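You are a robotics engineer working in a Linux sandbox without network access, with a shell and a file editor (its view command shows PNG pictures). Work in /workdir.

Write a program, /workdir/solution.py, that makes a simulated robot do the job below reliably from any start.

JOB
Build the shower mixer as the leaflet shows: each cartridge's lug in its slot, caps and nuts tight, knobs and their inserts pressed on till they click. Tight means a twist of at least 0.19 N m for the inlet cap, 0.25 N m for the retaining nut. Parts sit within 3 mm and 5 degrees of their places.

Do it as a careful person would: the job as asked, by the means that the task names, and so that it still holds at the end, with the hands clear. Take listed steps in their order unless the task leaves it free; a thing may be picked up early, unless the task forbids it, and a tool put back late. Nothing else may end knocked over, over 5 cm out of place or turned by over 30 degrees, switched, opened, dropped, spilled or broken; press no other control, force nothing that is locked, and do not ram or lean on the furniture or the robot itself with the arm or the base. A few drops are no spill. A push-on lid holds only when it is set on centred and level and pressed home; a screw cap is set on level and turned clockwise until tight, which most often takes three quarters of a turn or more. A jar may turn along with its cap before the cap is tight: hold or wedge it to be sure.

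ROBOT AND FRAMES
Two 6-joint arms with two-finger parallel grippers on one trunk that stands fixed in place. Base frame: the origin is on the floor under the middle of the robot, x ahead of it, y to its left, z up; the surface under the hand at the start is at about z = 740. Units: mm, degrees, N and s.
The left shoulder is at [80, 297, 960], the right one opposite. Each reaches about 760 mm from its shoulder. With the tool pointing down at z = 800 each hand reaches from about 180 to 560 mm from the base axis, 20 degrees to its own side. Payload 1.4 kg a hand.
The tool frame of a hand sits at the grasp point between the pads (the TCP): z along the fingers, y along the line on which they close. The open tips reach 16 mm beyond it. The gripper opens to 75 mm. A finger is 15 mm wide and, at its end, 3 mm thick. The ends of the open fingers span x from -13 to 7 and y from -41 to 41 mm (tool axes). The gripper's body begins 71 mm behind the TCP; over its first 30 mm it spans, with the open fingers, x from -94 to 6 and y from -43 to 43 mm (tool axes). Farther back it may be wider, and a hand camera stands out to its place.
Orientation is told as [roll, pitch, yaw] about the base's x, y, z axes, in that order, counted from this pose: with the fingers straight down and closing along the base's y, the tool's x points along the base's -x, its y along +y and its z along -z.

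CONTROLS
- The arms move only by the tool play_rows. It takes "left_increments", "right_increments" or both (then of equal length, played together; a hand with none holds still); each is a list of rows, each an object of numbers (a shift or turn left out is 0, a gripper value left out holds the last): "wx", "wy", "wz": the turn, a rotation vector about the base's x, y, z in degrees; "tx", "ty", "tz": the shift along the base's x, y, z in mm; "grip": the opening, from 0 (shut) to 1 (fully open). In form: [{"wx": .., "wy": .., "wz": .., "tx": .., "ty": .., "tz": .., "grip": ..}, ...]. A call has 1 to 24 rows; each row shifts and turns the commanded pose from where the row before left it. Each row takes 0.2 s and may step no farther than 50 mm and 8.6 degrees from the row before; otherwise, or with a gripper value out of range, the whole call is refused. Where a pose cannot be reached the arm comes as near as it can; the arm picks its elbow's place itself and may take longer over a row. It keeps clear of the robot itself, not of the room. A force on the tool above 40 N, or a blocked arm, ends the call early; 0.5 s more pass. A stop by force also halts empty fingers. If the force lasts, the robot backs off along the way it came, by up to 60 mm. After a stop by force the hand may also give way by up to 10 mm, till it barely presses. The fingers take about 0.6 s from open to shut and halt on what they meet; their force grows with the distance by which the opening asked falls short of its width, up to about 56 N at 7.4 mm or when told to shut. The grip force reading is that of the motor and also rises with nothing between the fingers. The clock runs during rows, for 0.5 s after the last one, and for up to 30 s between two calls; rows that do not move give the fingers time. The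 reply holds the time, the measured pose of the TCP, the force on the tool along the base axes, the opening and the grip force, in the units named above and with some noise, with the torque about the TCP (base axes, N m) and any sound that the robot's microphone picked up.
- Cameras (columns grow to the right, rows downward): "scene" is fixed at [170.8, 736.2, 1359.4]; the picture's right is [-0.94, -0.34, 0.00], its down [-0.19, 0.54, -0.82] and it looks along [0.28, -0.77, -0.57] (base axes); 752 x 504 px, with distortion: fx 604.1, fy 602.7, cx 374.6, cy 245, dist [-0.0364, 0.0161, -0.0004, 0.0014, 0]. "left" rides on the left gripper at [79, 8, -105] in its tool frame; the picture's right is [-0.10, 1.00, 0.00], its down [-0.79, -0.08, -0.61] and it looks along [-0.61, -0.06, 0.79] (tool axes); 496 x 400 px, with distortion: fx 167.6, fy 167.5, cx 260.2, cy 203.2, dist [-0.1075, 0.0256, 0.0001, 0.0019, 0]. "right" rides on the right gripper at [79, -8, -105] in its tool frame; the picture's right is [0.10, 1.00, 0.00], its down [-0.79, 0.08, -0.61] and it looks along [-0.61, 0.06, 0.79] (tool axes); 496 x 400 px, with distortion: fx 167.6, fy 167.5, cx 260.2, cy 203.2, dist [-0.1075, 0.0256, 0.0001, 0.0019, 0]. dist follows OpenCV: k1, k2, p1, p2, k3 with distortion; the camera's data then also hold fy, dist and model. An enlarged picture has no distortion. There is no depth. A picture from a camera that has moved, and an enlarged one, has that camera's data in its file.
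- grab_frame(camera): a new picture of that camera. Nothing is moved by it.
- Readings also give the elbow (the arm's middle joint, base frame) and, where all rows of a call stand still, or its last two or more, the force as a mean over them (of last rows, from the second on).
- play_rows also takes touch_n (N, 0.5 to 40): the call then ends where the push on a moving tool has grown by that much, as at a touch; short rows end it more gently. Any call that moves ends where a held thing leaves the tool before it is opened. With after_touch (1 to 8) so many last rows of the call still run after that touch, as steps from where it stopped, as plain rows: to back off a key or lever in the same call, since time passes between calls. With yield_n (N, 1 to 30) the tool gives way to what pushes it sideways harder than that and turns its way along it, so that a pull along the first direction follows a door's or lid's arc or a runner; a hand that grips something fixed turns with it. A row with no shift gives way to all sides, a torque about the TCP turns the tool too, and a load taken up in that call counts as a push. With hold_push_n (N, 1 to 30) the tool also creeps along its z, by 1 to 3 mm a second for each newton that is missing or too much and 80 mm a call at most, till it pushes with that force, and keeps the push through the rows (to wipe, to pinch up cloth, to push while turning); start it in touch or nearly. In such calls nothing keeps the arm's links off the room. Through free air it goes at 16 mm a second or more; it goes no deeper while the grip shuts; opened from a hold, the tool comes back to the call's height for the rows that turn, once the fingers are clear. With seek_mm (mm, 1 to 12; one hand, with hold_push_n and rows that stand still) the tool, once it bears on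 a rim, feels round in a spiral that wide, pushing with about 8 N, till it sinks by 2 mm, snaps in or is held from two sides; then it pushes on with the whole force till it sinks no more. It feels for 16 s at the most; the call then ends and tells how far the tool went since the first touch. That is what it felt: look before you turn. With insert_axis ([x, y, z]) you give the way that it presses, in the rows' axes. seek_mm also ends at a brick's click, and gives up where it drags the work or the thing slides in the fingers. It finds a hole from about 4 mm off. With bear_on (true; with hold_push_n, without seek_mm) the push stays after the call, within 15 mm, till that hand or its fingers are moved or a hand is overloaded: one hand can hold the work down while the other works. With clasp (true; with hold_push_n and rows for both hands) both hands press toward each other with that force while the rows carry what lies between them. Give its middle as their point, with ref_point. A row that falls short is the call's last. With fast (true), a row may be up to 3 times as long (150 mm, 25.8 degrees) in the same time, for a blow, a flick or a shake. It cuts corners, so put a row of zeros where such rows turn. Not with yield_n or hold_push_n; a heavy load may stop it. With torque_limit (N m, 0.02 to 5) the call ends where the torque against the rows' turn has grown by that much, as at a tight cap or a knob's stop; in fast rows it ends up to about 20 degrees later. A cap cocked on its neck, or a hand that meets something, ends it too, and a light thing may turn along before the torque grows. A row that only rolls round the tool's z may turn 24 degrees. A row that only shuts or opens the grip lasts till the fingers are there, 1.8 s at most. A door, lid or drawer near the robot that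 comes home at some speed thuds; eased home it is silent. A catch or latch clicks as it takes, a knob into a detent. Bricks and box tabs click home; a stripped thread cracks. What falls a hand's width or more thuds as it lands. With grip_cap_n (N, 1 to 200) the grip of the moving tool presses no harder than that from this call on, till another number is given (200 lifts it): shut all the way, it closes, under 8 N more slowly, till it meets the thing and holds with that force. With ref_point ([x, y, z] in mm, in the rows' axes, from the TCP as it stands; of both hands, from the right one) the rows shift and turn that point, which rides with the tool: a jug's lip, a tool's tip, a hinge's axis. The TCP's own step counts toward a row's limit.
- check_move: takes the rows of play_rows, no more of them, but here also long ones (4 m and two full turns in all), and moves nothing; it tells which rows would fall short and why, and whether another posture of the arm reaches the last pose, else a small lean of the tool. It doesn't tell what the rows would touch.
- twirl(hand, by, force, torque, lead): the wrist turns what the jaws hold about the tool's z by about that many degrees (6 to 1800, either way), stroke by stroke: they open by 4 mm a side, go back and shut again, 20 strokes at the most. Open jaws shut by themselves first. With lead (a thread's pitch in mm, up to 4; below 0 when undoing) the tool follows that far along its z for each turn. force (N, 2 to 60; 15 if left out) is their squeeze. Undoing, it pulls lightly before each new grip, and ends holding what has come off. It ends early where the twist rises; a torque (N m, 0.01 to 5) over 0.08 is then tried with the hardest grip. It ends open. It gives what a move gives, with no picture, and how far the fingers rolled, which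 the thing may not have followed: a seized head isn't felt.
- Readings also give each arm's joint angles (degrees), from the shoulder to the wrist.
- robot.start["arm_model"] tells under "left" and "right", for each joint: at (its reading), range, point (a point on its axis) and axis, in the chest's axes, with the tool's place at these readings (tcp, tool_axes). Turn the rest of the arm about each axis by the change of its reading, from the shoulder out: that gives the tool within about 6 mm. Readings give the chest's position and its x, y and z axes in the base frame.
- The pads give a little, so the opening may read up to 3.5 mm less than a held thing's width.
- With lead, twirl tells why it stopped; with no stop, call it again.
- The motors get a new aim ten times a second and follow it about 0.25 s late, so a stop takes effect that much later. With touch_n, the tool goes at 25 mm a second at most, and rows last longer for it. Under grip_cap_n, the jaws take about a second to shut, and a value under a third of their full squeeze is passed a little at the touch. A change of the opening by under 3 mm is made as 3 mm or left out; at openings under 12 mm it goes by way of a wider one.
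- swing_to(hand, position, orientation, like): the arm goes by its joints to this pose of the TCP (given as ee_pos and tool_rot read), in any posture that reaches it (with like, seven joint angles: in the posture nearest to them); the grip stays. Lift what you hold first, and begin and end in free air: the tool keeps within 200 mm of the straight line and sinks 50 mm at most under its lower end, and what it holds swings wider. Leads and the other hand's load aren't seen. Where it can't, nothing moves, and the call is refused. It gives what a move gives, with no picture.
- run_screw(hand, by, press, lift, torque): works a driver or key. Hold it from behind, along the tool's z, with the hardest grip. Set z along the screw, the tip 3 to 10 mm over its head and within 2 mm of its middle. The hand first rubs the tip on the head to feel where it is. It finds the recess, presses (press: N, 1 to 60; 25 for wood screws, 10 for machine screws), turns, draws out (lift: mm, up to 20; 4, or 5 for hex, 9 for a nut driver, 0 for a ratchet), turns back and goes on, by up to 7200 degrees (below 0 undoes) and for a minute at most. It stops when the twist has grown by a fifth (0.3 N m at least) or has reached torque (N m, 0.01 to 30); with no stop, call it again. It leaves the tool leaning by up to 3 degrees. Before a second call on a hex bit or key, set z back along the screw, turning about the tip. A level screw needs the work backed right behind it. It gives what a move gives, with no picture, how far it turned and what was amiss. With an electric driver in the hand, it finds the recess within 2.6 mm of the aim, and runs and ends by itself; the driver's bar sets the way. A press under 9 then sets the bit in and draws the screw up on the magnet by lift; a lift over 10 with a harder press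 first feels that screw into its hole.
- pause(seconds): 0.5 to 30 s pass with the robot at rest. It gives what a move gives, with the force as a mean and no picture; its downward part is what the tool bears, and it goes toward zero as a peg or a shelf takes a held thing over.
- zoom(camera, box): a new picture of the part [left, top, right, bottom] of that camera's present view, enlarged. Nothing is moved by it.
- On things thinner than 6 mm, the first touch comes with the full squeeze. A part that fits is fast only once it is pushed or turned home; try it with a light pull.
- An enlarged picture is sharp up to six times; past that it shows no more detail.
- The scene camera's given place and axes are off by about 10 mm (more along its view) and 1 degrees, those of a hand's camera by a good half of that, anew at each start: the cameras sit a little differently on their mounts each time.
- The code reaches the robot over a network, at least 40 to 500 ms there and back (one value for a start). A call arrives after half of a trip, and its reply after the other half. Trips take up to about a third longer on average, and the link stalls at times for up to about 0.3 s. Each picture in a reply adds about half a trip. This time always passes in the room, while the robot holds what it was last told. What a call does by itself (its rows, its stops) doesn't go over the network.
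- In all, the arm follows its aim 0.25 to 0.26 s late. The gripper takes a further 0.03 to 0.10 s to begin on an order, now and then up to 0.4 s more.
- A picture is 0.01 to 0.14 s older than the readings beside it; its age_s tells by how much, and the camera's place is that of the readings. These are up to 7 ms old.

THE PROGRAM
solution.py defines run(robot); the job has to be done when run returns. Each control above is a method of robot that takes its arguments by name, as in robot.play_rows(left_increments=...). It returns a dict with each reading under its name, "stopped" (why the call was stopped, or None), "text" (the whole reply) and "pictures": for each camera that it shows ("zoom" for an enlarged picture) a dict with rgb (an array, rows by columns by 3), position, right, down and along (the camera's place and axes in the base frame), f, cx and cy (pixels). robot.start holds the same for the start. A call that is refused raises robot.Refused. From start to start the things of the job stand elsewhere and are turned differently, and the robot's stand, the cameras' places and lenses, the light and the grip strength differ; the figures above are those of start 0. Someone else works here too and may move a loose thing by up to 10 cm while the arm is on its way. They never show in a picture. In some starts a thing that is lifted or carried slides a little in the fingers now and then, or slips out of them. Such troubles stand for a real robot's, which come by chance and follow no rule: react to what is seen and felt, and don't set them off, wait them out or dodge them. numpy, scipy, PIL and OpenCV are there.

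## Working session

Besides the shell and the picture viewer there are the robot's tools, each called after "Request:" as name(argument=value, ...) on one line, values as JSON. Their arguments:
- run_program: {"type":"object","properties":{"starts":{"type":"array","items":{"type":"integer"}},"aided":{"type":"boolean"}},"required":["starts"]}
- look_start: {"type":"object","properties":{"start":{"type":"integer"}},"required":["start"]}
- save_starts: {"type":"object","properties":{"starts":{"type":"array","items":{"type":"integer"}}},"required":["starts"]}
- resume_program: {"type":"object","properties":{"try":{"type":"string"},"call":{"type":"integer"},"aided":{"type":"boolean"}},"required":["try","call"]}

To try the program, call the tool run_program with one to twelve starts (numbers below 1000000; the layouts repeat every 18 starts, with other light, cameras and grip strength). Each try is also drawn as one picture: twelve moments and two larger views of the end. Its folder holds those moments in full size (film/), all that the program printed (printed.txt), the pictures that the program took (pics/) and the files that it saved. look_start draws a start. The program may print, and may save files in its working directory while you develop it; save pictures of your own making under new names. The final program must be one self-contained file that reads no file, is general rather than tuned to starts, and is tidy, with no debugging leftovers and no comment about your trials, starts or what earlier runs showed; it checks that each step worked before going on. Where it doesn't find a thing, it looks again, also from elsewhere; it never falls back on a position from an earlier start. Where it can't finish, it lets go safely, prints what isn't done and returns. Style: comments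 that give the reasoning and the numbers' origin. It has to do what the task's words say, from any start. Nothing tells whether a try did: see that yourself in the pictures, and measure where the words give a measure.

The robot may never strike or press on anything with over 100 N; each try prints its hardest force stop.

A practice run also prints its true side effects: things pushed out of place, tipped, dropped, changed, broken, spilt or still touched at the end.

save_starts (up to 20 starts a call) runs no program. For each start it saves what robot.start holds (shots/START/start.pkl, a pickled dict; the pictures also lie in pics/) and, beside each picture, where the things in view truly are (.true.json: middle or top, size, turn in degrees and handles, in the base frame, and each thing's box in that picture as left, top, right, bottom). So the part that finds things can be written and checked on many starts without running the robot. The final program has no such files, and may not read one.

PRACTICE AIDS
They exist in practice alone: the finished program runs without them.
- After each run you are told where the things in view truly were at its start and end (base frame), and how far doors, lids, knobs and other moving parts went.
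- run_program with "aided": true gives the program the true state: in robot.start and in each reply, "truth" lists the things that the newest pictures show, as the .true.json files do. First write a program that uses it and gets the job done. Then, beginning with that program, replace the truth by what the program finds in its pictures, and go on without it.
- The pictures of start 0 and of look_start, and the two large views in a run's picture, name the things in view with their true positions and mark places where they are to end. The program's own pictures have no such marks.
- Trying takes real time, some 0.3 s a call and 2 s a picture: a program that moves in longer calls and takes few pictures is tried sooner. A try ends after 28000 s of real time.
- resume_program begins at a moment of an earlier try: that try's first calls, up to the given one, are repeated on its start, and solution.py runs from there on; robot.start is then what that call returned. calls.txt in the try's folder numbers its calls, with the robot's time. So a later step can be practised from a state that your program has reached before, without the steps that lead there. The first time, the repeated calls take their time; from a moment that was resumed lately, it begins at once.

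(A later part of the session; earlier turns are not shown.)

```bash
cd /workdir; cat src/01_geometry.py src/02_vision.py
```

```text
import itertools

import cv2
import numpy as np
from scipy.spatial import ConvexHull
from scipy.spatial.transform import Rotation

# ---------------------------------------------------------------------------------------------
# Geometry. Lengths are in mm, angles in degrees.
# ---------------------------------------------------------------------------------------------

EX, EY, EZ = np.eye(3)
TOOL_DOWN = np.diag([-1.0, 1.0, -1.0])      # the tool's axes at roll = pitch = yaw = 0


def unit(v):
    return v / (np.linalg.norm(v, axis=-1, keepdims=True) + 1e-12)


def wrap(angle):
    return (angle + 180.0) % 360.0 - 180.0


def rot(vector):
    """The matrix of a rotation vector."""
    return cv2.Rodrigues(np.radians(np.asarray(vector, float)))[0]


def rot_vector(matrix):
    return Rotation.from_matrix(matrix).as_rotvec(degrees=True)


def rot_between(a, b):
    """The shortest rotation that takes the direction a to b."""
    axis = np.cross(a, b)
    return rot(unit(axis) * np.degrees(np.arctan2(np.linalg.norm(axis), a @ b)))


def tool_axes(yaw, lean):
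    """The tool heading toward `yaw`, its fingers `lean` ahead of straight down, closing level."""
    return rot(yaw * EZ) @ rot(-lean * EY) @ TOOL_DOWN


class Pose:
    """A rigid placement: a @ b chains two, and calling one maps points."""

    def __init__(self, p=(0, 0, 0), R=None):
        self.p = np.array(p, float)
        self.R = np.eye(3) if R is None else R

    def __matmul__(self, other):
        return Pose(self(other.p), self.R @ other.R)

    def __call__(self, points):
        return np.asarray(points, float) @ self.R.T + self.p

    def inverse(self):
        return Pose(-self.p @ self.R, self.R.T)

    def shifted(self, shift):
        return Pose(self.p + shift, self.R)

    def moved(self, twist, pivot=None):
        """Turned by twist[3:] about the pivot (its own origin if none), shifted by twist[:3]."""
        pivot = self.p if pivot is None else pivot
        turn = rot(twist[3:])
        return Pose(pivot + turn @ (self.p - pivot) + twist[:3], turn @ self.R)

    def twist_to(self, other):
        return np.r_[other.p - self.p, rot_vector(other.R @ self.R.T)]


# The arm, from robot.start["arm_model"]: the first axis stands at FOOT, the shoulder lies 20 mm
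# out from it, then come upper arm, forearm, the link to the wrist's centre, and the hand, whose
# TCP lies 43 mm beside the last axis. The elbow reads 13.76 when it is straight.
FOOT = {"left": np.array([60.0, 300.0, 960.0]), "right": np.array([60.0, -300.0, 960.0])}
SHOULDER, UPPER_ARM, FOREARM, WRIST, HAND, HAND_OFFSET = 20.0, 264.0, 252.3, 73.9, 167.0, 43.0
ELBOW_STRAIGHT = 13.76


def arm_angles(side, pose):
    """The six joint angles that put the tool at a base-frame pose, or stretch it toward there."""
    x, z = pose.R[:, 0], pose.R[:, 2]
    centre = pose.p - HAND * z - HAND_OFFSET * x - FOOT[side]
    azimuth = np.arctan2(centre[1], centre[0])
    out = np.array([np.cos(azimuth), np.sin(azimuth), 0.0])
    pitch = np.arctan2(z @ out, -z[2])
    r = centre @ out - WRIST * np.sin(pitch) - SHOULDER
    h = centre[2] + WRIST * np.cos(pitch)
    cos_bend = (r * r + h * h - UPPER_ARM ** 2 - FOREARM ** 2) / (2 * UPPER_ARM * FOREARM)
    bend = np.arccos(np.clip(cos_bend, -1, 1))
    upper = np.arctan2(r, h) - np.arctan2(FOREARM * np.sin(bend), UPPER_ARM + FOREARM * np.cos(bend))
    swing = np.arcsin(z[1] * out[0] - z[0] * out[1])
    ahead = np.cos(pitch) * out + np.sin(pitch) * EZ
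    spin = np.arctan2(np.cross(ahead, x) @ z, -ahead @ x)
    angles = np.degrees([azimuth, upper, bend, np.pi - pitch - upper - bend, swing, spin])
    return angles + ELBOW_STRAIGHT * np.array([0, 0, 1, -1, 0, 0])


def arm_chain(side, q):
    """A point on each joint's axis, the axes, and the tool's pose, for the joint angles q."""
    heading = rot(q[0] * EZ)
    across = heading[:, 1]
    slope = q[1] + q[2] - ELBOW_STRAIGHT
    shoulder = FOOT[side] + SHOULDER * heading[:, 0]
    elbow = shoulder + UPPER_ARM * rot(q[1] * across)[:, 2]
    wrist = elbow + FOREARM * rot(slope * across)[:, 2]
    R = rot((slope + q[3] + ELBOW_STRAIGHT - 180) * across) @ heading @ TOOL_DOWN
    centre, fifth = wrist + WRIST * R[:, 2], -R[:, 0]
    R = rot(q[4] * fifth) @ R
    sixth = -R[:, 2]
    R = rot(q[5] * sixth) @ R
    return (np.array([FOOT[side], shoulder, elbow, wrist, centre, centre]),
            np.array([EZ, across, across, across, fifth, sixth]),
            Pose(centre + HAND * R[:, 2] + HAND_OFFSET * R[:, 0], R))


# ---------------------------------------------------------------------------------------------
# Shapes, and laying their edges on a picture.
# ---------------------------------------------------------------------------------------------

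class Shape:
    """Cylinders and convex blocks that hide things, and circles and lines that show as edges."""

    def __init__(self):
        self.cylinders = []     # (foot, axis, radius, height, whether its outline is an edge)
        self.blocks = []        # one row (outward normal, offset) for each face
        self.circles = []       # (centre, axis, radius)
        self.lines = []         # (from, to)

    def lathe(self, steps, marks=(), at=(0, 0, 0), axis=EZ, edges=True):
        """Adds a turned piece: steps are (radius, from, to), marks further circles (radius, at)."""
        at = np.array(at, float)
        self.cylinders += [(at + low * axis, axis, r, high - low, edges) for r, low, high in steps]
        if edges:
            rims = {(r, z) for r, low, high in steps for z in (low, high)}
            self.circles += [(at + z * axis, axis, r) for r, z in sorted(rims) + list(marks)]
        return self

    def block(self, corners):
        self.blocks.append(np.unique(np.round(ConvexHull(corners).equations, 6), axis=0))
        return self

    def box(self, low, high, edges=True):
        corners = np.array(list(itertools.product(*zip(low, high))), float)
        if edges:
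            self.lines += [(corners[i], corners[i | bit])
                           for i in range(8) for bit in (1, 2, 4) if not i & bit]
        return self.block(corners)

    def add(self, other, pose=Pose(), edges=True):
        R = pose.R
        self.cylinders += [(pose(c), R @ a, r, h, e and edges) for c, a, r, h, e in other.cylinders]
        for faces in other.blocks:
            normals = faces[:, :3] @ R.T
            self.blocks.append(np.c_[normals, faces[:, 3] - normals @ pose.p])
        if edges:
            self.circles += [(pose(c), R @ a, r) for c, a, r in other.circles]
            self.lines += [(pose(a), pose(b)) for a, b in other.lines]
        return self

    def _spans(self, start, step, grow):
        """For each solid, grown by `grow`: where the lines start + t * step enter and leave it."""
        for foot, axis, radius, height, _ in self.cylinders:
            offset = start - foot
            z, dz = offset @ axis, step @ axis + 1e-9
            a = (step * step).sum(-1) - dz * dz + 1e-6
            b = (offset * step).sum(-1) - z * dz
            disc = b * b - a * ((offset * offset).sum(-1) - z * z - (radius + grow) ** 2)
            root = np.sqrt(np.maximum(disc, 0))
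            t0, t1 = (-grow - z) / dz, (height + grow - z) / dz
            yield (np.maximum((-b - root) / a, np.minimum(t0, t1)),
                   np.minimum((-b + root) / a, np.maximum(t0, t1)))
        for faces in self.blocks:
            rate = step @ faces[:, :3].T + 1e-9
            t = (grow - faces[:, 3] - start @ faces[:, :3].T) / rate
            yield np.where(rate < 0, t, -np.inf).max(-1), np.where(rate > 0, t, np.inf).min(-1)

    def hides(self, points, eye, grow=-0.25):
        """Which points the shape hides from the eye. It shrinks a little to spare its own edges."""
        hidden = np.zeros(len(points), bool)
        for enter, leave in self._spans(points, eye - points, grow):
            hidden |= np.maximum(enter, 0) < np.minimum(leave, 1)
        return hidden

    def distance(self, points):
        """How far each point lies outside the shape."""
        nearest = np.full(len(points), 1e3)
        for foot, axis, radius, height, _ in self.cylinders:
            offset = points - foot
            z = offset @ axis
            beside = np.sqrt(np.maximum((offset * offset).sum(1) - z * z, 0)) - radius
            beyond = np.maximum(-z, z - height)
            outside = np.hypot(np.maximum(beside, 0), np.maximum(beyond, 0))
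            nearest = np.minimum(nearest, outside + np.minimum(np.maximum(beside, beyond), 0))
        for faces in self.blocks:
            nearest = np.minimum(nearest, (points @ faces[:, :3].T + faces[:, 3]).max(1))
        return nearest

    def edges(self, eye, gap):
        """Points about `gap` apart on the edges that the eye sees, and the edges' directions."""
        points, tangents, lines = [], [], list(self.lines)
        for foot, axis, radius, height, outlined in self.cylinders:
            if outlined:
                toward = eye - foot - ((eye - foot) @ axis) * axis
                cos = min(radius / np.linalg.norm(toward), 1.0)
                beside = np.sqrt(1 - cos * cos) * np.cross(axis, unit(toward))
                for sign in (1, -1):
                    start = foot + radius * (cos * unit(toward) + sign * beside)
                    lines.append((start, start + height * axis))
        for centre, axis, radius in self.circles:
            count = max(16, int(2 * np.pi * radius / gap))
            angle = np.arange(count)[:, None] * 2 * np.pi / count
            u = unit(np.cross(axis, EY if abs(axis[1]) < 0.9 else EX))
            v = np.cross(axis, u)
            points.append(centre + radius * (np.cos(angle) * u + np.sin(angle) * v))
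            tangents.append(np.cos(angle) * v - np.sin(angle) * u)
        for start, end in lines:
            count = max(1, int(np.linalg.norm(end - start) / gap))
            points.append(start + (np.arange(count)[:, None] + 0.5) / count * (end - start))
            tangents.append(np.tile(unit(end - start), (count, 1)))
        points, tangents = np.vstack(points), np.vstack(tangents)
        seen = ~self.hides(points, eye)
        return points[seen], tangents[seen]


class Picture:
    """An enlarged picture (so without distortion). The camera's axes: right, down, along."""

    def __init__(self, data, camera):
        self.rgb = np.asarray(data["rgb"], np.float32)
        self.f, self.centre = data["f"], np.array([data["cx"], data["cy"]])
        self.size = np.array(self.rgb.shape[1::-1])
        self.camera = camera
        self._cache = {}

    def pixels(self, points):
        local = (np.asarray(points, float) - self.camera.p) @ self.camera.R
        return self.centre + self.f * local[..., :2] / np.maximum(local[..., 2:], 1.0)

    def rays(self, pixels):
        flat = (np.asarray(pixels, float) - self.centre) / self.f
        return unit(np.concatenate([flat, np.ones_like(flat[..., :1])], -1) @ self.camera.R.T)

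    def shows(self, points, margin=3):
        uv = self.pixels(points)
        ahead = (np.asarray(points, float) - self.camera.p) @ self.camera.R[:, 2] > 20
        return ahead & np.all((uv > margin) & (uv < self.size - 1 - margin), axis=-1)

    def normals(self, points, tangents):
        """Where edge points fall in the picture, and the directions across the edges there."""
        uv = self.pixels(points)
        along = unit(self.pixels(points + 0.1 * tangents) - uv)
        return uv, np.stack([-along[..., 1], along[..., 0]], -1)

    @staticmethod
    def sample(image, uv):
        grid = np.asarray(uv, np.float32).reshape(-1, uv.shape[-2], 2)
        values = cv2.remap(image, grid, None, cv2.INTER_LINEAR, borderMode=cv2.BORDER_REPLICATE)
        return values.reshape(uv.shape[:-1] + image.shape[2:])

    def colours(self, points):
        return self.sample(self.rgb, self.pixels(points))

    def tints(self):
        """The logs of red over green, of green over blue and of green, at each pixel."""
        if "tints" not in self._cache:
            logs = np.log(cv2.GaussianBlur(self.rgb, (0, 0), 0.8) + 10)
            self._cache["tints"] = np.dstack([-np.diff(logs, axis=2), logs[..., 1]])
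        return self._cache["tints"]

    def gradients(self, blur):
        """Colour gradients. Taking the root evens out the grain between light and dark."""
        if blur not in self._cache:
            smooth = cv2.GaussianBlur(np.sqrt(self.rgb + 8), (0, 0), blur)
            self._cache[blur] = [cv2.Sobel(smooth, -1, *d, scale=1 / 8) for d in ((1, 0), (0, 1))]
        return self._cache[blur]

    def nearest_edges(self, uv, normals, spread):
        """How far along each normal the likeliest edge lies, and how sure that is (0 to 1)."""
        step = max(0.5, spread / 3)
        offsets = np.arange(-9, 10) * step
        along = np.stack([-normals[:, 1], normals[:, 0]], 1)[:, None]
        across = normals[:, None]
        at = uv[:, None] + offsets[:, None] * across
        gx, gy = (sum(self.sample(g, at + k * along) for k in (-1.5, 0, 1.5)) / 3
                  for g in self.gradients(0.8 if spread < 2.5 else 1.5))
        power = np.maximum(np.linalg.norm(gx * across[..., :1] + gy * across[..., 1:], axis=2)
                           - np.linalg.norm(gx * along[..., :1] + gy * along[..., 1:], axis=2), 0)
        before, here, after = power[:, :-2], power[:, 1:-1], power[:, 2:]
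        where = offsets[1:-1] + step * np.clip(
            0.5 * (before - after) / np.minimum(before - 2 * here + after, -1e-6), -0.5, 0.5)
        clear = here ** 2 / (here ** 2 + GRAIN ** 2) * np.sqrt(np.minimum(here / (6 * GRAIN), 1))
        weight = clear * ((here >= before) & (here > after)) * np.exp(-0.5 * (where / spread) ** 2)
        total = weight.sum(1)
        return (weight * where).sum(1) / (total + 1e-9), total / (total + 0.25)

    def edge_maps(self):
        """For eight directions: how clearly an edge runs across that direction at each pixel."""
        if "maps" not in self._cache:
            gx, gy = self.gradients(1.0)
            maps = []
            for angle in np.arange(8) * np.pi / 8:
                c, s = float(np.cos(angle)), float(np.sin(angle))
                power = np.maximum(np.linalg.norm(gx * c + gy * s, axis=2)
                                   - 1.5 * np.linalg.norm(gy * c - gx * s, axis=2), 0)
                maps.append(cv2.GaussianBlur(power / (power + GRAIN), (0, 0), 1.2))
            self._cache["maps"] = np.array(maps)
        return self._cache["maps"]

    def shift_scores(self, uv, normals, reach):
        """How well the edge points lie on edges when all are shifted by up to `reach` pixels."""
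        maps = np.pad(self.edge_maps(), ((0, 0), (reach, reach), (reach, reach)))
        bins = np.round(np.arctan2(normals[:, 1], normals[:, 0]) * 8 / np.pi).astype(int) % 8
        scores = np.zeros((2 * reach + 1, 2 * reach + 1), np.float32)
        for b, (x, y) in zip(bins, np.round(uv).astype(int)):
            scores += maps[b, y:y + 2 * reach + 1, x:x + 2 * reach + 1]
        return scores / len(uv)


GRAIN = 0.12    # the gradient that the cameras' grain and the wood's figure reach on their own


class Fit:
    """Lays a shape's edges on pictures, starting from a pose with a known covariance.

    The covariance is that of a twist about `pivot`. `cover` is a shape, in the pictures' frame,
    behind which edges are ignored. Gives pose, twist, information (the inverse covariance that
    the pictures alone yield), count (of edge points) and support (the share found on an edge).
    """

    def __init__(self, pictures, shape, pose, covariance, pivot, cover=None):
        self.pictures, self.shape, self.start = pictures, shape, pose
        self.pivot, self.cover = pivot, cover or Shape()
        self.covariance, self.prior = covariance, np.linalg.inv(covariance)
        self.twist, self.information = np.zeros(6), np.zeros((6, 6))
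        self.support, self.count = 0.0, 0

    @property
    def pose(self):
        return self.start.moved(self.twist, self.pivot)

    def _edges(self, picture, gap):
        """The shape's visible edge points, `gap` pixels apart, in its own frame."""
        pose, eye = self.pose, picture.camera.p
        scale = np.linalg.norm(pose.p - eye) / picture.f
        points, tangents = self.shape.edges(pose.inverse()(eye), gap * scale)
        keep = picture.shows(pose(points))
        keep[keep] = ~self.cover.hides(pose(points[keep]), eye, 1.0)
        return points[keep], tangents[keep]

    def _slopes(self, picture, points):
        """How the points' pixels change with the twist."""
        arm = points - self.pivot - self.twist[:3]
        moves = [np.tile(e, (len(points), 1)) for e in np.eye(3)]
        moves += [np.radians(np.cross(e, arm)) for e in np.eye(3)]
        uv = picture.pixels(points)
        return np.stack([(picture.pixels(points + 0.01 * m) - uv) / 0.01 for m in moves], -1)

    def search(self, tries=1):
        """Slides the edges over the first picture, for an error too large for refine.

        With several tries it also varies what a slide cannot mend, such as distance and roll.
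        """
        picture = self.pictures[0]
        points, tangents = self._edges(picture, 5)
        if len(points) < 10:
            return self
        slopes = self._slopes(picture, self.pose(points))
        slide = slopes.mean(0)
        spread = slide @ self.covariance @ slide.T
        gain = self.covariance @ slide.T @ np.linalg.inv(spread)
        reach = int(np.clip(3 * np.sqrt(np.linalg.eigvalsh(spread)[-1]), 4, 120))
        shifts = np.stack(np.meshgrid(*[np.arange(-reach, reach + 1)] * 2), -1)
        unlikely = np.einsum("...i,ij,...j", shifts, np.linalg.inv(spread), shifts)
        values, vectors = np.linalg.eigh(self.covariance - gain @ slide @ self.covariance)
        root = vectors * np.sqrt(np.maximum(values, 0))
        modes = root @ np.linalg.svd((slopes - slide).reshape(-1, 6) @ root, False)[2][:2].T
        steps = np.linspace(-2, 2, tries) if tries > 1 else [0]
        best = -np.inf
        for amounts in itertools.product(steps, steps):
            twist = modes @ amounts
            pose = self.start.moved(twist, self.pivot)
            seen = picture.shows(pose(points))
            if seen.sum() < 10:
                continue
            scores = picture.shift_scores(
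                *picture.normals(pose(points[seen]), tangents[seen] @ pose.R.T), reach)
            # The penalty only breaks ties: three standard deviations cost about a twentieth.
            scores = scores * seen.mean() - 0.005 * (unlikely + np.dot(amounts, amounts))
            if scores.max() > best:
                best = scores.max()
                self.twist = twist + gain @ shifts.reshape(-1, 2)[scores.argmax()]
        return self

    def refine(self, spreads=(4, 2.5, 1.6, 1.1)):
        """Pulls each edge point to the nearest edge, within a shrinking spread of pixels."""
        for spread in spreads:
            edges = [self._edges(picture, 3) for picture in self.pictures]
            self.count = sum(len(points) for points, _ in edges)
            if self.count < 10:
                self.support = 0.0
                return self
            for _ in range(4):
                rows, misses, weights, pose = [], [], [], self.pose
                for picture, (points, tangents) in zip(self.pictures, edges):
                    if len(points):
                        uv, normals = picture.normals(pose(points), tangents @ pose.R.T)
                        miss, weight = picture.nearest_edges(uv, normals, spread)
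                        slopes = self._slopes(picture, pose(points))
                        rows.append(np.einsum("ni,nij->nj", normals, slopes))
                        misses.append(miss)
                        weights.append(weight)
                rows, miss, weight = map(np.concatenate, (rows, misses, weights))
                # Neighbouring points share their errors (chamfers, highlights), so together
                # they count as no more than 60 measurements of 0.7 pixels each.
                trust = weight * min(1.0, 60 / (weight.sum() + 1e-9)) / 0.7 ** 2
                self.information = rows.T @ (rows * trust[:, None])
                self.twist = self.twist + np.linalg.solve(
                    self.information + self.prior,
                    rows.T @ (trust * miss) - self.prior @ self.twist)
            self.support = weight.mean()
        return self


def spread_of(shift, turn):
    """The covariance of a twist with these standard deviations along and about x, y and z."""
    return np.diag(np.r_[np.broadcast_to(shift, 3), np.broadcast_to(turn, 3)].astype(float) ** 2)
```

```bash
cd /workdir; cat src/03_models.py src/04_hand.py src/05_survey.py
```

```text
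# ---------------------------------------------------------------------------------------------
# The mixer, its parts and the gripper, as measured in the cameras' pictures.
#
# All work is planned in the frame of the mixer's body: the origin is on the table under its
# middle, x points away from the robot, y toward the hot (red) side and z up.
# ---------------------------------------------------------------------------------------------

INLET_Y, INLET_TOP = 94.7, 55.9
SEAT_Y, SEAT_TOP = 37.3, 64.2
PIPE_CAP = np.array([-41.3, INLET_Y, 34.4])     # the red one; the blue one is its mirror image


def body_shape():
    body = Shape().box((-46.2, -136.8, 0), (49.7, 136.8, 15.6))
    body.box((-15, -110, 15.6), (15, 110, 22), edges=False)
    body.lathe([(10.05, -INLET_Y, INLET_Y)], at=(0, 0, 34.5), axis=EY)
    for side in (1, -1):
        body.lathe([(13.5, 22, 50), (10.9, 50, INLET_TOP)], [(8.7, INLET_TOP)],
                   at=(0, side * INLET_Y, 0))
        body.lathe([(24.5, 26.6, 48.5), (19.0, 48.5, 56.5), (15.75, 56.5, SEAT_TOP)],
                   [(13.8, SEAT_TOP)], at=(0, side * SEAT_Y, 0))
        pipe = (0, side * INLET_Y, PIPE_CAP[2])
        body.lathe([(8.35, -46.2, -36.4)], at=pipe, axis=EX)
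        body.lathe([(8, -36.4, -24), (12, -24, 0)], at=pipe, axis=EX, edges=False)
    return body


class Kind:
    """A turned part: steps (radius, from, to) up its axis, and further circles that show."""

    def __init__(self, name, steps, marks=()):
        self.name, self.steps = name, steps
        self.shape = Shape().lathe(steps, marks)
        self.radius, self.height = max(step[0] for step in steps), steps[-1][2]


VALVE = Kind("check valve", [(8, 0, 15)], [(5.5, 15), (8, 3.7), (8, 5.3)])
FILTER = Kind("inlet filter", [(7.9, 0, 12.9), (6.6, 12.9, 14)])
CAP = Kind("inlet cap", [(14.8, 0, 19.4)], [(14.8, 6.8)])
THERMOSTAT = Kind("thermostatic cartridge", [(13, 0, 37.5), (7.8, 37.5, 42), (4.9, 42, 80)],
                  [(13, 3.1), (13, 5), (13, 24), (13, 26)])
DIVERTER = Kind("diverter cartridge", [(13, 0, 26), (7.6, 26, 30.5), (4.9, 30.5, 68)],
                [(13, 4), (13, 5.7), (13, 13), (13, 14.7)])
NUT = Kind("retaining nut", [(19.2, 0, 12.7)], [(8.6, 12.7), (19.2, 6.7)])
RING = Kind("temperature stop ring", [(11.7, 0, 10.9)], [(6, 10.9)])
SLEEVE = Kind("trim sleeve", [(24.5, 0, 25.8), (22.5, 25.8, 41.7)], [(20, 41.7)])
HEAT_KNOB = Kind("temperature knob", [(20.8, 0, 31.6)], [(10.4, 31.6), (20.8, 14.6), (20.8, 24.8)])
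FLOW_KNOB = Kind("flow knob", [(20.8, 0, 26)], [(10.4, 26)])
INSERT_STEPS = [(8.5, 0, 7), (13, 7, 13.3), (10.4, 13.3, 15.8)]
RED_INSERT = Kind("red knob insert", INSERT_STEPS)
BLUE_INSERT = Kind("blue knob insert", INSERT_STEPS)

# A finger, in the tool's frame but with y counted outward from its pad. The first six corners
# make the outline that its camera sees.
FINGER = np.array([(6.85, 20.6, -42.7), (7, 7.5, -11.3), (7, 2.7, 16), (7, -0.1, 16),
                   (-6.7, -0.1, 16), (-45.6, 1.7, -30), (-6.7, 2.7, 16), (7, 0, -71),
                   (7, 31, -60), (-80, 0, -71), (-80, 12, -71)])


def gripper_shape(width):
    """The gripper, opened to `width`, in the tool's frame."""
    gripper = Shape().box((-94, -60, -200), (12, 60, -62), edges=False)
    for side in (1, -1):
        corners = (FINGER + EY * width / 2) * (1, side, 1)
        gripper.block(corners[1:8]).block(corners[[0, 1, 5, 7, 8, 9, 10]])
        gripper.lines += list(zip(corners[:5], corners[1:6]))
    return gripper


# ---------------------------------------------------------------------------------------------
# A hand: what its readings truly mean, and how to get it somewhere.
# ---------------------------------------------------------------------------------------------

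FULL_WIDTH = 75.0
ROW_SHIFT, ROW_TURN, CALL_ROWS = 45.0, 8.0, 24      # a little inside play_rows' limits
ROW_KEYS = ("tx", "ty", "tz", "wx", "wy", "wz")
# How far each joint trails its command through friction, in degrees.
JOINT_LAG = np.array([0.24, 0.85, 0.5, 0.4, 0.45, 0.36])
# A rocking that overcomes that friction in all joints while the fingertips move little.
ROCKING = np.array([0.5, 1.3, -1.0, -0.8, 0.8, 0.8])
# The play in the joints, in degrees, and over how much joint travel it changes.
SLACK, SLACK_MEMORY = np.array([0.15, 0.2, 0.2, 0.3, 0.35, 0.35]), 15.0


class Trouble(Exception):
    """A step did not go as it should."""


def camera_of(picture):
    axes = np.array([picture["right"], picture["down"], picture["along"]]).T
    return Pose(picture["position"], Rotation.from_matrix(axes).as_matrix())


def corners_of(low, high):
    return np.array(list(itertools.product(*zip(low, high))), float)


class Hand:
    """One arm with its gripper and camera.

    The readings are off by centimetres and degrees, so a Kalman filter learns their errors from
    every look at something known: an offset, a sag under gravity and a slack for each joint,
    and where the robot stands in the body's frame. `tool` and all goals are in that frame.
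    """

    def __init__(self, robot, side):
        self.robot, self.side = robot, side
        self.outward = 1 if side == "left" else -1
        self.lens = robot.start["pictures"][side]
        self._read(robot.start)
        self.command, self.in_step = self.reading, False
        self.given_mount = self.mount = self.reading.inverse() @ camera_of(self.lens)
        ranges = np.array(robot.start["arm_model"][side]["range"])[[0, 1, 3, 4, 5, 6]]
        self.limits = ranges - 90.0 * (np.arange(6) == 4)[:, None]
        self.stand = Pose((0, 0, -740))     # the base frame in the body's frame
        self.errors = np.zeros(24)
        self.slack_at = self.angles
        self.doubt = self._first_doubt()

    def _first_doubt(self):
        """The joints may be off by degrees, but together leave the fingertips within millimetres."""
        information = np.diag(1 / np.r_[[3.0] * 6, [0.6] * 6, SLACK, 25, 25, 3, 0.4, 0.4, 4] ** 2)
        for p, yaw, lean in (((350, 300, 950), 0, 0), ((550, 100, 800), -30, 30)):
            pose = Pose(p * np.array([1, self.outward, 1]), tool_axes(self.outward * yaw, lean))
            q = arm_angles(self.side, pose)
            slopes = np.array([self.true_tool(q, e / 100).p - self.true_tool(q).p
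                               for e in np.eye(24)[:12]]) * 100
            information[:12, :12] += slopes @ slopes.T / 7.0 ** 2
        return np.linalg.inv(information)

    def _read(self, reply):
        side = self.side
        turn = Rotation.from_euler("xyz", reply[side + "_tool_rot"], degrees=True).as_matrix()
        self.reading = Pose(reply[side + "_ee_pos"], turn @ TOOL_DOWN)
        self.width = reply[side + "_width"]
        self.force = np.array(reply[side + "_wrist_force"])
        self.torque = np.array(reply[side + "_torque"])

    @property
    def angles(self):
        return arm_angles(self.side, self.reading)

    # From readings to the truth and back.

    def _slack_kept(self, q):
        return np.exp(-np.abs(q - self.slack_at).max() / SLACK_MEMORY)

    def true_tool(self, q, errors=None):
        offset, sag, slack, stand = (self.errors if errors is None else errors).reshape(4, 6)
        points, axes, tool = arm_chain(self.side, q)
        # Rough weights in N (upper arm, forearm, wrist, hand) and how many joints carry each.
        loads = [((points[1] + points[2]) / 2, 10, 2), ((points[2] + points[3]) / 2, 10, 3),
                 (points[3], 4, 4), (points[4], 4, 5), (points[4] + 70 * tool.R[:, 2], 7, 6)]
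        torque = np.zeros(6)
        for centre, weight, joints in loads:
            arm, axis = (centre - points[:joints]) / 1000, axes[:joints]
            torque[:joints] += weight * (arm[:, 0] * axis[:, 1] - arm[:, 1] * axis[:, 0])
        tool = arm_chain(self.side, q + offset + sag * torque + slack * self._slack_kept(q))[2]
        return (self.stand @ tool).moved(stand, np.zeros(3))

    @property
    def tool(self):
        return self.true_tool(self.angles)

    def angles_for(self, goal):
        """The joint readings at which the tool truly is at the goal."""
        to_base = self.stand.inverse()
        reading = wanted = to_base @ goal
        for _ in range(3):
            q = arm_angles(self.side, reading)
            reading = arm_chain(self.side, q)[2] @ (to_base @ self.true_tool(q)).inverse() @ wanted
        return arm_angles(self.side, reading)

    def reaches(self, q, bend=18.0):
        """Whether the joints have room to rock there. A straighter elbow is hard to steer."""
        return (q[2] > ELBOW_STRAIGHT + bend
                and np.all((q > self.limits[:, 0] + 5) & (q < self.limits[:, 1] - 5)))

    def within_reach(self, pose):
        """The pose, drawn toward the arm's foot as far as is needed to reach it."""
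        inward = unit((self.stand(FOOT[self.side]) - pose.p) * (1, 1, 0))
        while self.angles_for(pose)[2] < ELBOW_STRAIGHT + 25:
            pose = pose.shifted(10 * inward)
        return pose

    # Looking.

    def _zoom(self, local):
        """An enlarged picture that just holds these points, given in the camera's frame."""
        lens = self.lens
        flat = local[:, :2] / np.maximum(local[:, 2], 0.5 * np.abs(local[:, :2]).max(1))[:, None]
        r2 = (flat * flat).sum(1, keepdims=True)
        uv = lens["f"] * flat * (1 + lens["dist"][0] * r2 + lens["dist"][1] * r2 * r2)
        uv += (lens["cx"], lens["cy"])
        size = np.array(lens["rgb"].shape[1::-1])
        half = size / 2 * np.clip((np.ptp(uv, axis=0) / size).max(), 1 / 6, 1)
        middle = np.clip((uv.min(0) + uv.max(0)) / 2, half, size - half)
        box = [int(round(v)) for v in np.r_[middle - half, middle + half]]
        data = self.robot.zoom(camera=self.side, box=box)["pictures"]["zoom"]
        self.reading = camera_of(data) @ self.given_mount.inverse()
        return Picture(data, self.tool @ self.mount)

    def look(self, points):
        """A picture of these points, with its camera placed in the body's frame."""
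        return self._zoom((self.tool @ self.mount).inverse()(points))

    def cover(self):
        """What the gripper hides from its own camera."""
        return Shape().add(gripper_shape(self.width), self.tool, edges=False)

    def find_camera(self):
        """Finds how the camera sits on the gripper, from the outline of the fingers."""
        covariance = spread_of(7, 0.7)
        for width, reach in ((FULL_WIDTH, 62), (24.0, 34)):
            self.open(width)
            tips = corners_of((-10, -reach, -5), (20, reach, 30))
            picture = self._zoom(self.mount.inverse()(tips))
            picture.camera = self.mount
            fit = Fit([picture], gripper_shape(self.width), Pose(), covariance, self.mount.p)
            fit.search(5 if width == FULL_WIDTH else 1).refine((8, 5, 3, 2, 1.2))
            self.mount = fit.pose.inverse() @ self.mount
            covariance = np.linalg.inv(fit.prior + fit.information) + spread_of(0.3, 0.1)
        return fit.support

    def sight(self, picture, shape, pose, pivot, own=0.0, tries=1, cover=None):
        """Fits a shape to a picture taken from where the hand is.

        `own` is the covariance of the shape's pose about the pivot; the camera's is added to it.
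        """
        q = self.angles
        kept = np.ones(24)
        kept[12:18] = self._slack_kept(q)
        self.errors, self.doubt = self.errors * kept, self.doubt * np.outer(kept, kept)
        self.doubt[12:18, 12:18] += np.diag(SLACK ** 2 * (1 - kept[12:18] ** 2))
        self.slack_at = q
        # An error of the hand shows as the opposite twist of what it sees.
        tool, at = self.true_tool(q), Pose(pivot)
        slopes = 100 * np.array([at.twist_to(tool @ self.true_tool(q, self.errors + e / 100).inverse() @ at)
                                 for e in np.eye(24)]).T
        # Blur and highlights make a shape look turned, the more so from afar.
        distance = np.linalg.norm(at.p - picture.camera.p)
        covariance = slopes @ self.doubt @ slopes.T + own + spread_of(distance / 700, distance / 600)
        fit = Fit([picture], shape, pose, covariance, at.p, self.cover().add(cover or Shape()))
        fit.gain = self.doubt @ slopes.T @ fit.prior
        return fit.search(tries).refine((7, 4, 2.5, 1.6, 1.1) if tries > 1 else (4, 2.5, 1.6, 1.1))

    def learn(self, fit):
        """Takes over the share of a fit's twist that is the hand's error. Gives the shape's pose."""
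        before = self.tool
        left = np.linalg.inv(fit.prior + fit.information)
        self.errors = self.errors + fit.gain @ fit.twist
        self.doubt = self.doubt - fit.gain @ (fit.covariance - left) @ fit.gain.T
        change = self.tool @ before.inverse()
        for picture in fit.pictures:
            picture.camera = change @ picture.camera
        return change @ fit.pose

    # Moving.

    def play(self, commands=(), rest=0, **options):
        """Plays commanded base-frame poses, then rows that stand still. Gives why it stopped."""
        rows = []
        for command in commands:
            twist = self.command.twist_to(command)
            count = int(max(np.linalg.norm(twist[:3]) / ROW_SHIFT,
                            np.linalg.norm(twist[3:]) / ROW_TURN)) + 1
            rows += [dict(zip(ROW_KEYS, map(float, twist / count)))] * count
            self.command = command
        return self.play_rows(rows + [{}] * rest, **options)

    def play_rows(self, rows, **options):
        for first in range(0, len(rows), CALL_ROWS):
            self.reply = self.robot.play_rows(
                **{self.side + "_increments": rows[first:first + CALL_ROWS]}, **options)
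            self._read(self.reply)
            if self.reply["stopped"]:
                self.command, self.in_step = self.reading, False
                return self.reply["stopped"]
        return None

    def play_angles(self, path, rest=0, **options):
        return self.play([arm_chain(self.side, q)[2] for q in path], rest, **options)

    def open(self, width, **options):
        self.play_rows([{"grip": float(np.clip(width / FULL_WIDTH, 0, 1))}], **options)

    def route(self, goals):
        """Joint angles on a way through the goals that sweeps round the arm's foot."""
        foot = self.stand(FOOT[self.side])
        path, here = [], self.tool
        for goal in goals:
            a, b = here.p - foot, goal.p - foot
            sweep = wrap(np.degrees(np.arctan2(b[1], b[0]) - np.arctan2(a[1], a[0])))
            twist = here.twist_to(goal.moved(np.r_[0, 0, 0, 0, 0, -sweep], foot))
            whole = here.twist_to(goal)
            count = int(max(np.linalg.norm(whole[:3]) / 38, np.linalg.norm(whole[3:]) / 7)) + 1
            for share in np.arange(1, count + 1) / count:
                pose = here.moved(share * twist).moved(np.r_[0, 0, 0, 0, 0, share * sweep], foot)
                path.append(self.angles_for(pose))
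            here = goal
        return path

    def go(self, *goals, settle=False):
        """Moves through free air. To settle, it ends with a fading rocking of the joints, which
        leaves each in the middle of its friction, and so where it is told."""
        path = self.route(goals)
        if settle:
            path += [path[-1] + ROCKING * size * (-1) ** k
                     for k, size in enumerate(np.linspace(2, 0.2, 10))] + [path[-1]]
        stopped = self.play_angles(path, rest=1)
        if stopped:
            raise Trouble(f"the {self.side} arm was stopped on its way")
        if settle:
            # The command is not told, but now lies about a millimetre from the reading.
            self.command = self.command.moved(
                self.command.twist_to(self.reading) * (0.4 if self.in_step else 1))
            self.in_step = True

    def slide(self, goal, step=4.0, **options):
        """Moves straight, each joint's command running ahead by its lag. Gives why it stopped."""
        here, start = self.tool, self.angles
        twist = here.twist_to(goal)
        count = int(max(np.linalg.norm(twist[:3]) / step, np.linalg.norm(twist[3:]) / 7)) + 1
        path = np.array([self.angles_for(here.moved(twist * k / count)) for k in range(1, count + 1)])
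        ways = np.diff(np.vstack([start, path]), axis=0) * count
        return self.play_angles(path + JOINT_LAG * np.clip(ways / 0.2, -1, 1), **options)


# ---------------------------------------------------------------------------------------------
# Finding the body and the loose parts.
# ---------------------------------------------------------------------------------------------

def guess_body(picture):
    """The body's rough pose: a row of brass on a bare board, a red cap and a blue cap before it."""
    tints = picture.tints() - np.median(picture.tints(), axis=(0, 1))
    brass = np.clip(tints[..., 1] / 0.5, 0, 1)
    red = np.clip((tints[..., 0] - np.maximum(tints[..., 1], 0)) / 0.5, 0, 1)
    blue = np.clip(-tints[..., 0] / 0.5, 0, 1)
    brass, red, blue = (cv2.GaussianBlur(m, (0, 0), picture.f / 150) for m in (brass, red, blue))
    signs = [(brass, 1, [(0, y, 40) for y in np.linspace(-INLET_Y, INLET_Y, 11)]),
             (brass, -1, [(-40, y, 15) for y in (-60, 0, 60)] + [(0, -128, 15), (0, 128, 15)]),
             (red, 0.7, [PIPE_CAP]), (blue, 0.7, [PIPE_CAP * (1, -1, 1)])]
    grid = np.mgrid[400:700:4, -300:300:4, 0:1].reshape(3, -1).T
    best = (-np.inf, None)
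    # The readings are still uncorrected here, so the height is in doubt too.
    for yaw, height in itertools.product(range(-24, 25, 4), (-30, 0, 30)):
        pose = Pose(height * EZ, rot(yaw * EZ))
        score = sum(weight * picture.sample(image, picture.pixels(pose(points)[:, None] + grid)).mean(0)
                    for image, weight, points in signs)
        if score.max() > best[0]:
            best = (score.max(), pose.shifted(grid[score.argmax()]))
    score, pose = best
    ray = pose(30 * EZ) - picture.camera.p
    return score, pose.shifted(-ray * pose.p[2] / ray[2])


def find_body(hand):
    """Makes the body's frame the hand's frame. Tells whether the body was found."""
    picture = hand.look(corners_of((460, -240, 30), (620, 200, 30)))
    score, pose = guess_body(picture)
    if score < 0.7:
        return False
    hand.stand = pose.inverse() @ hand.stand
    body = body_shape()
    for tries in (5, 1):
        picture = hand.look(corners_of((-50, -150, 0), (50, 150, 60)))
        fit = hand.sight(picture, body, Pose(), 35 * EZ, tries=tries)
        hand.learn(fit)
    log(score, pose.p, fit.support)
    return fit.support > 0.4
```

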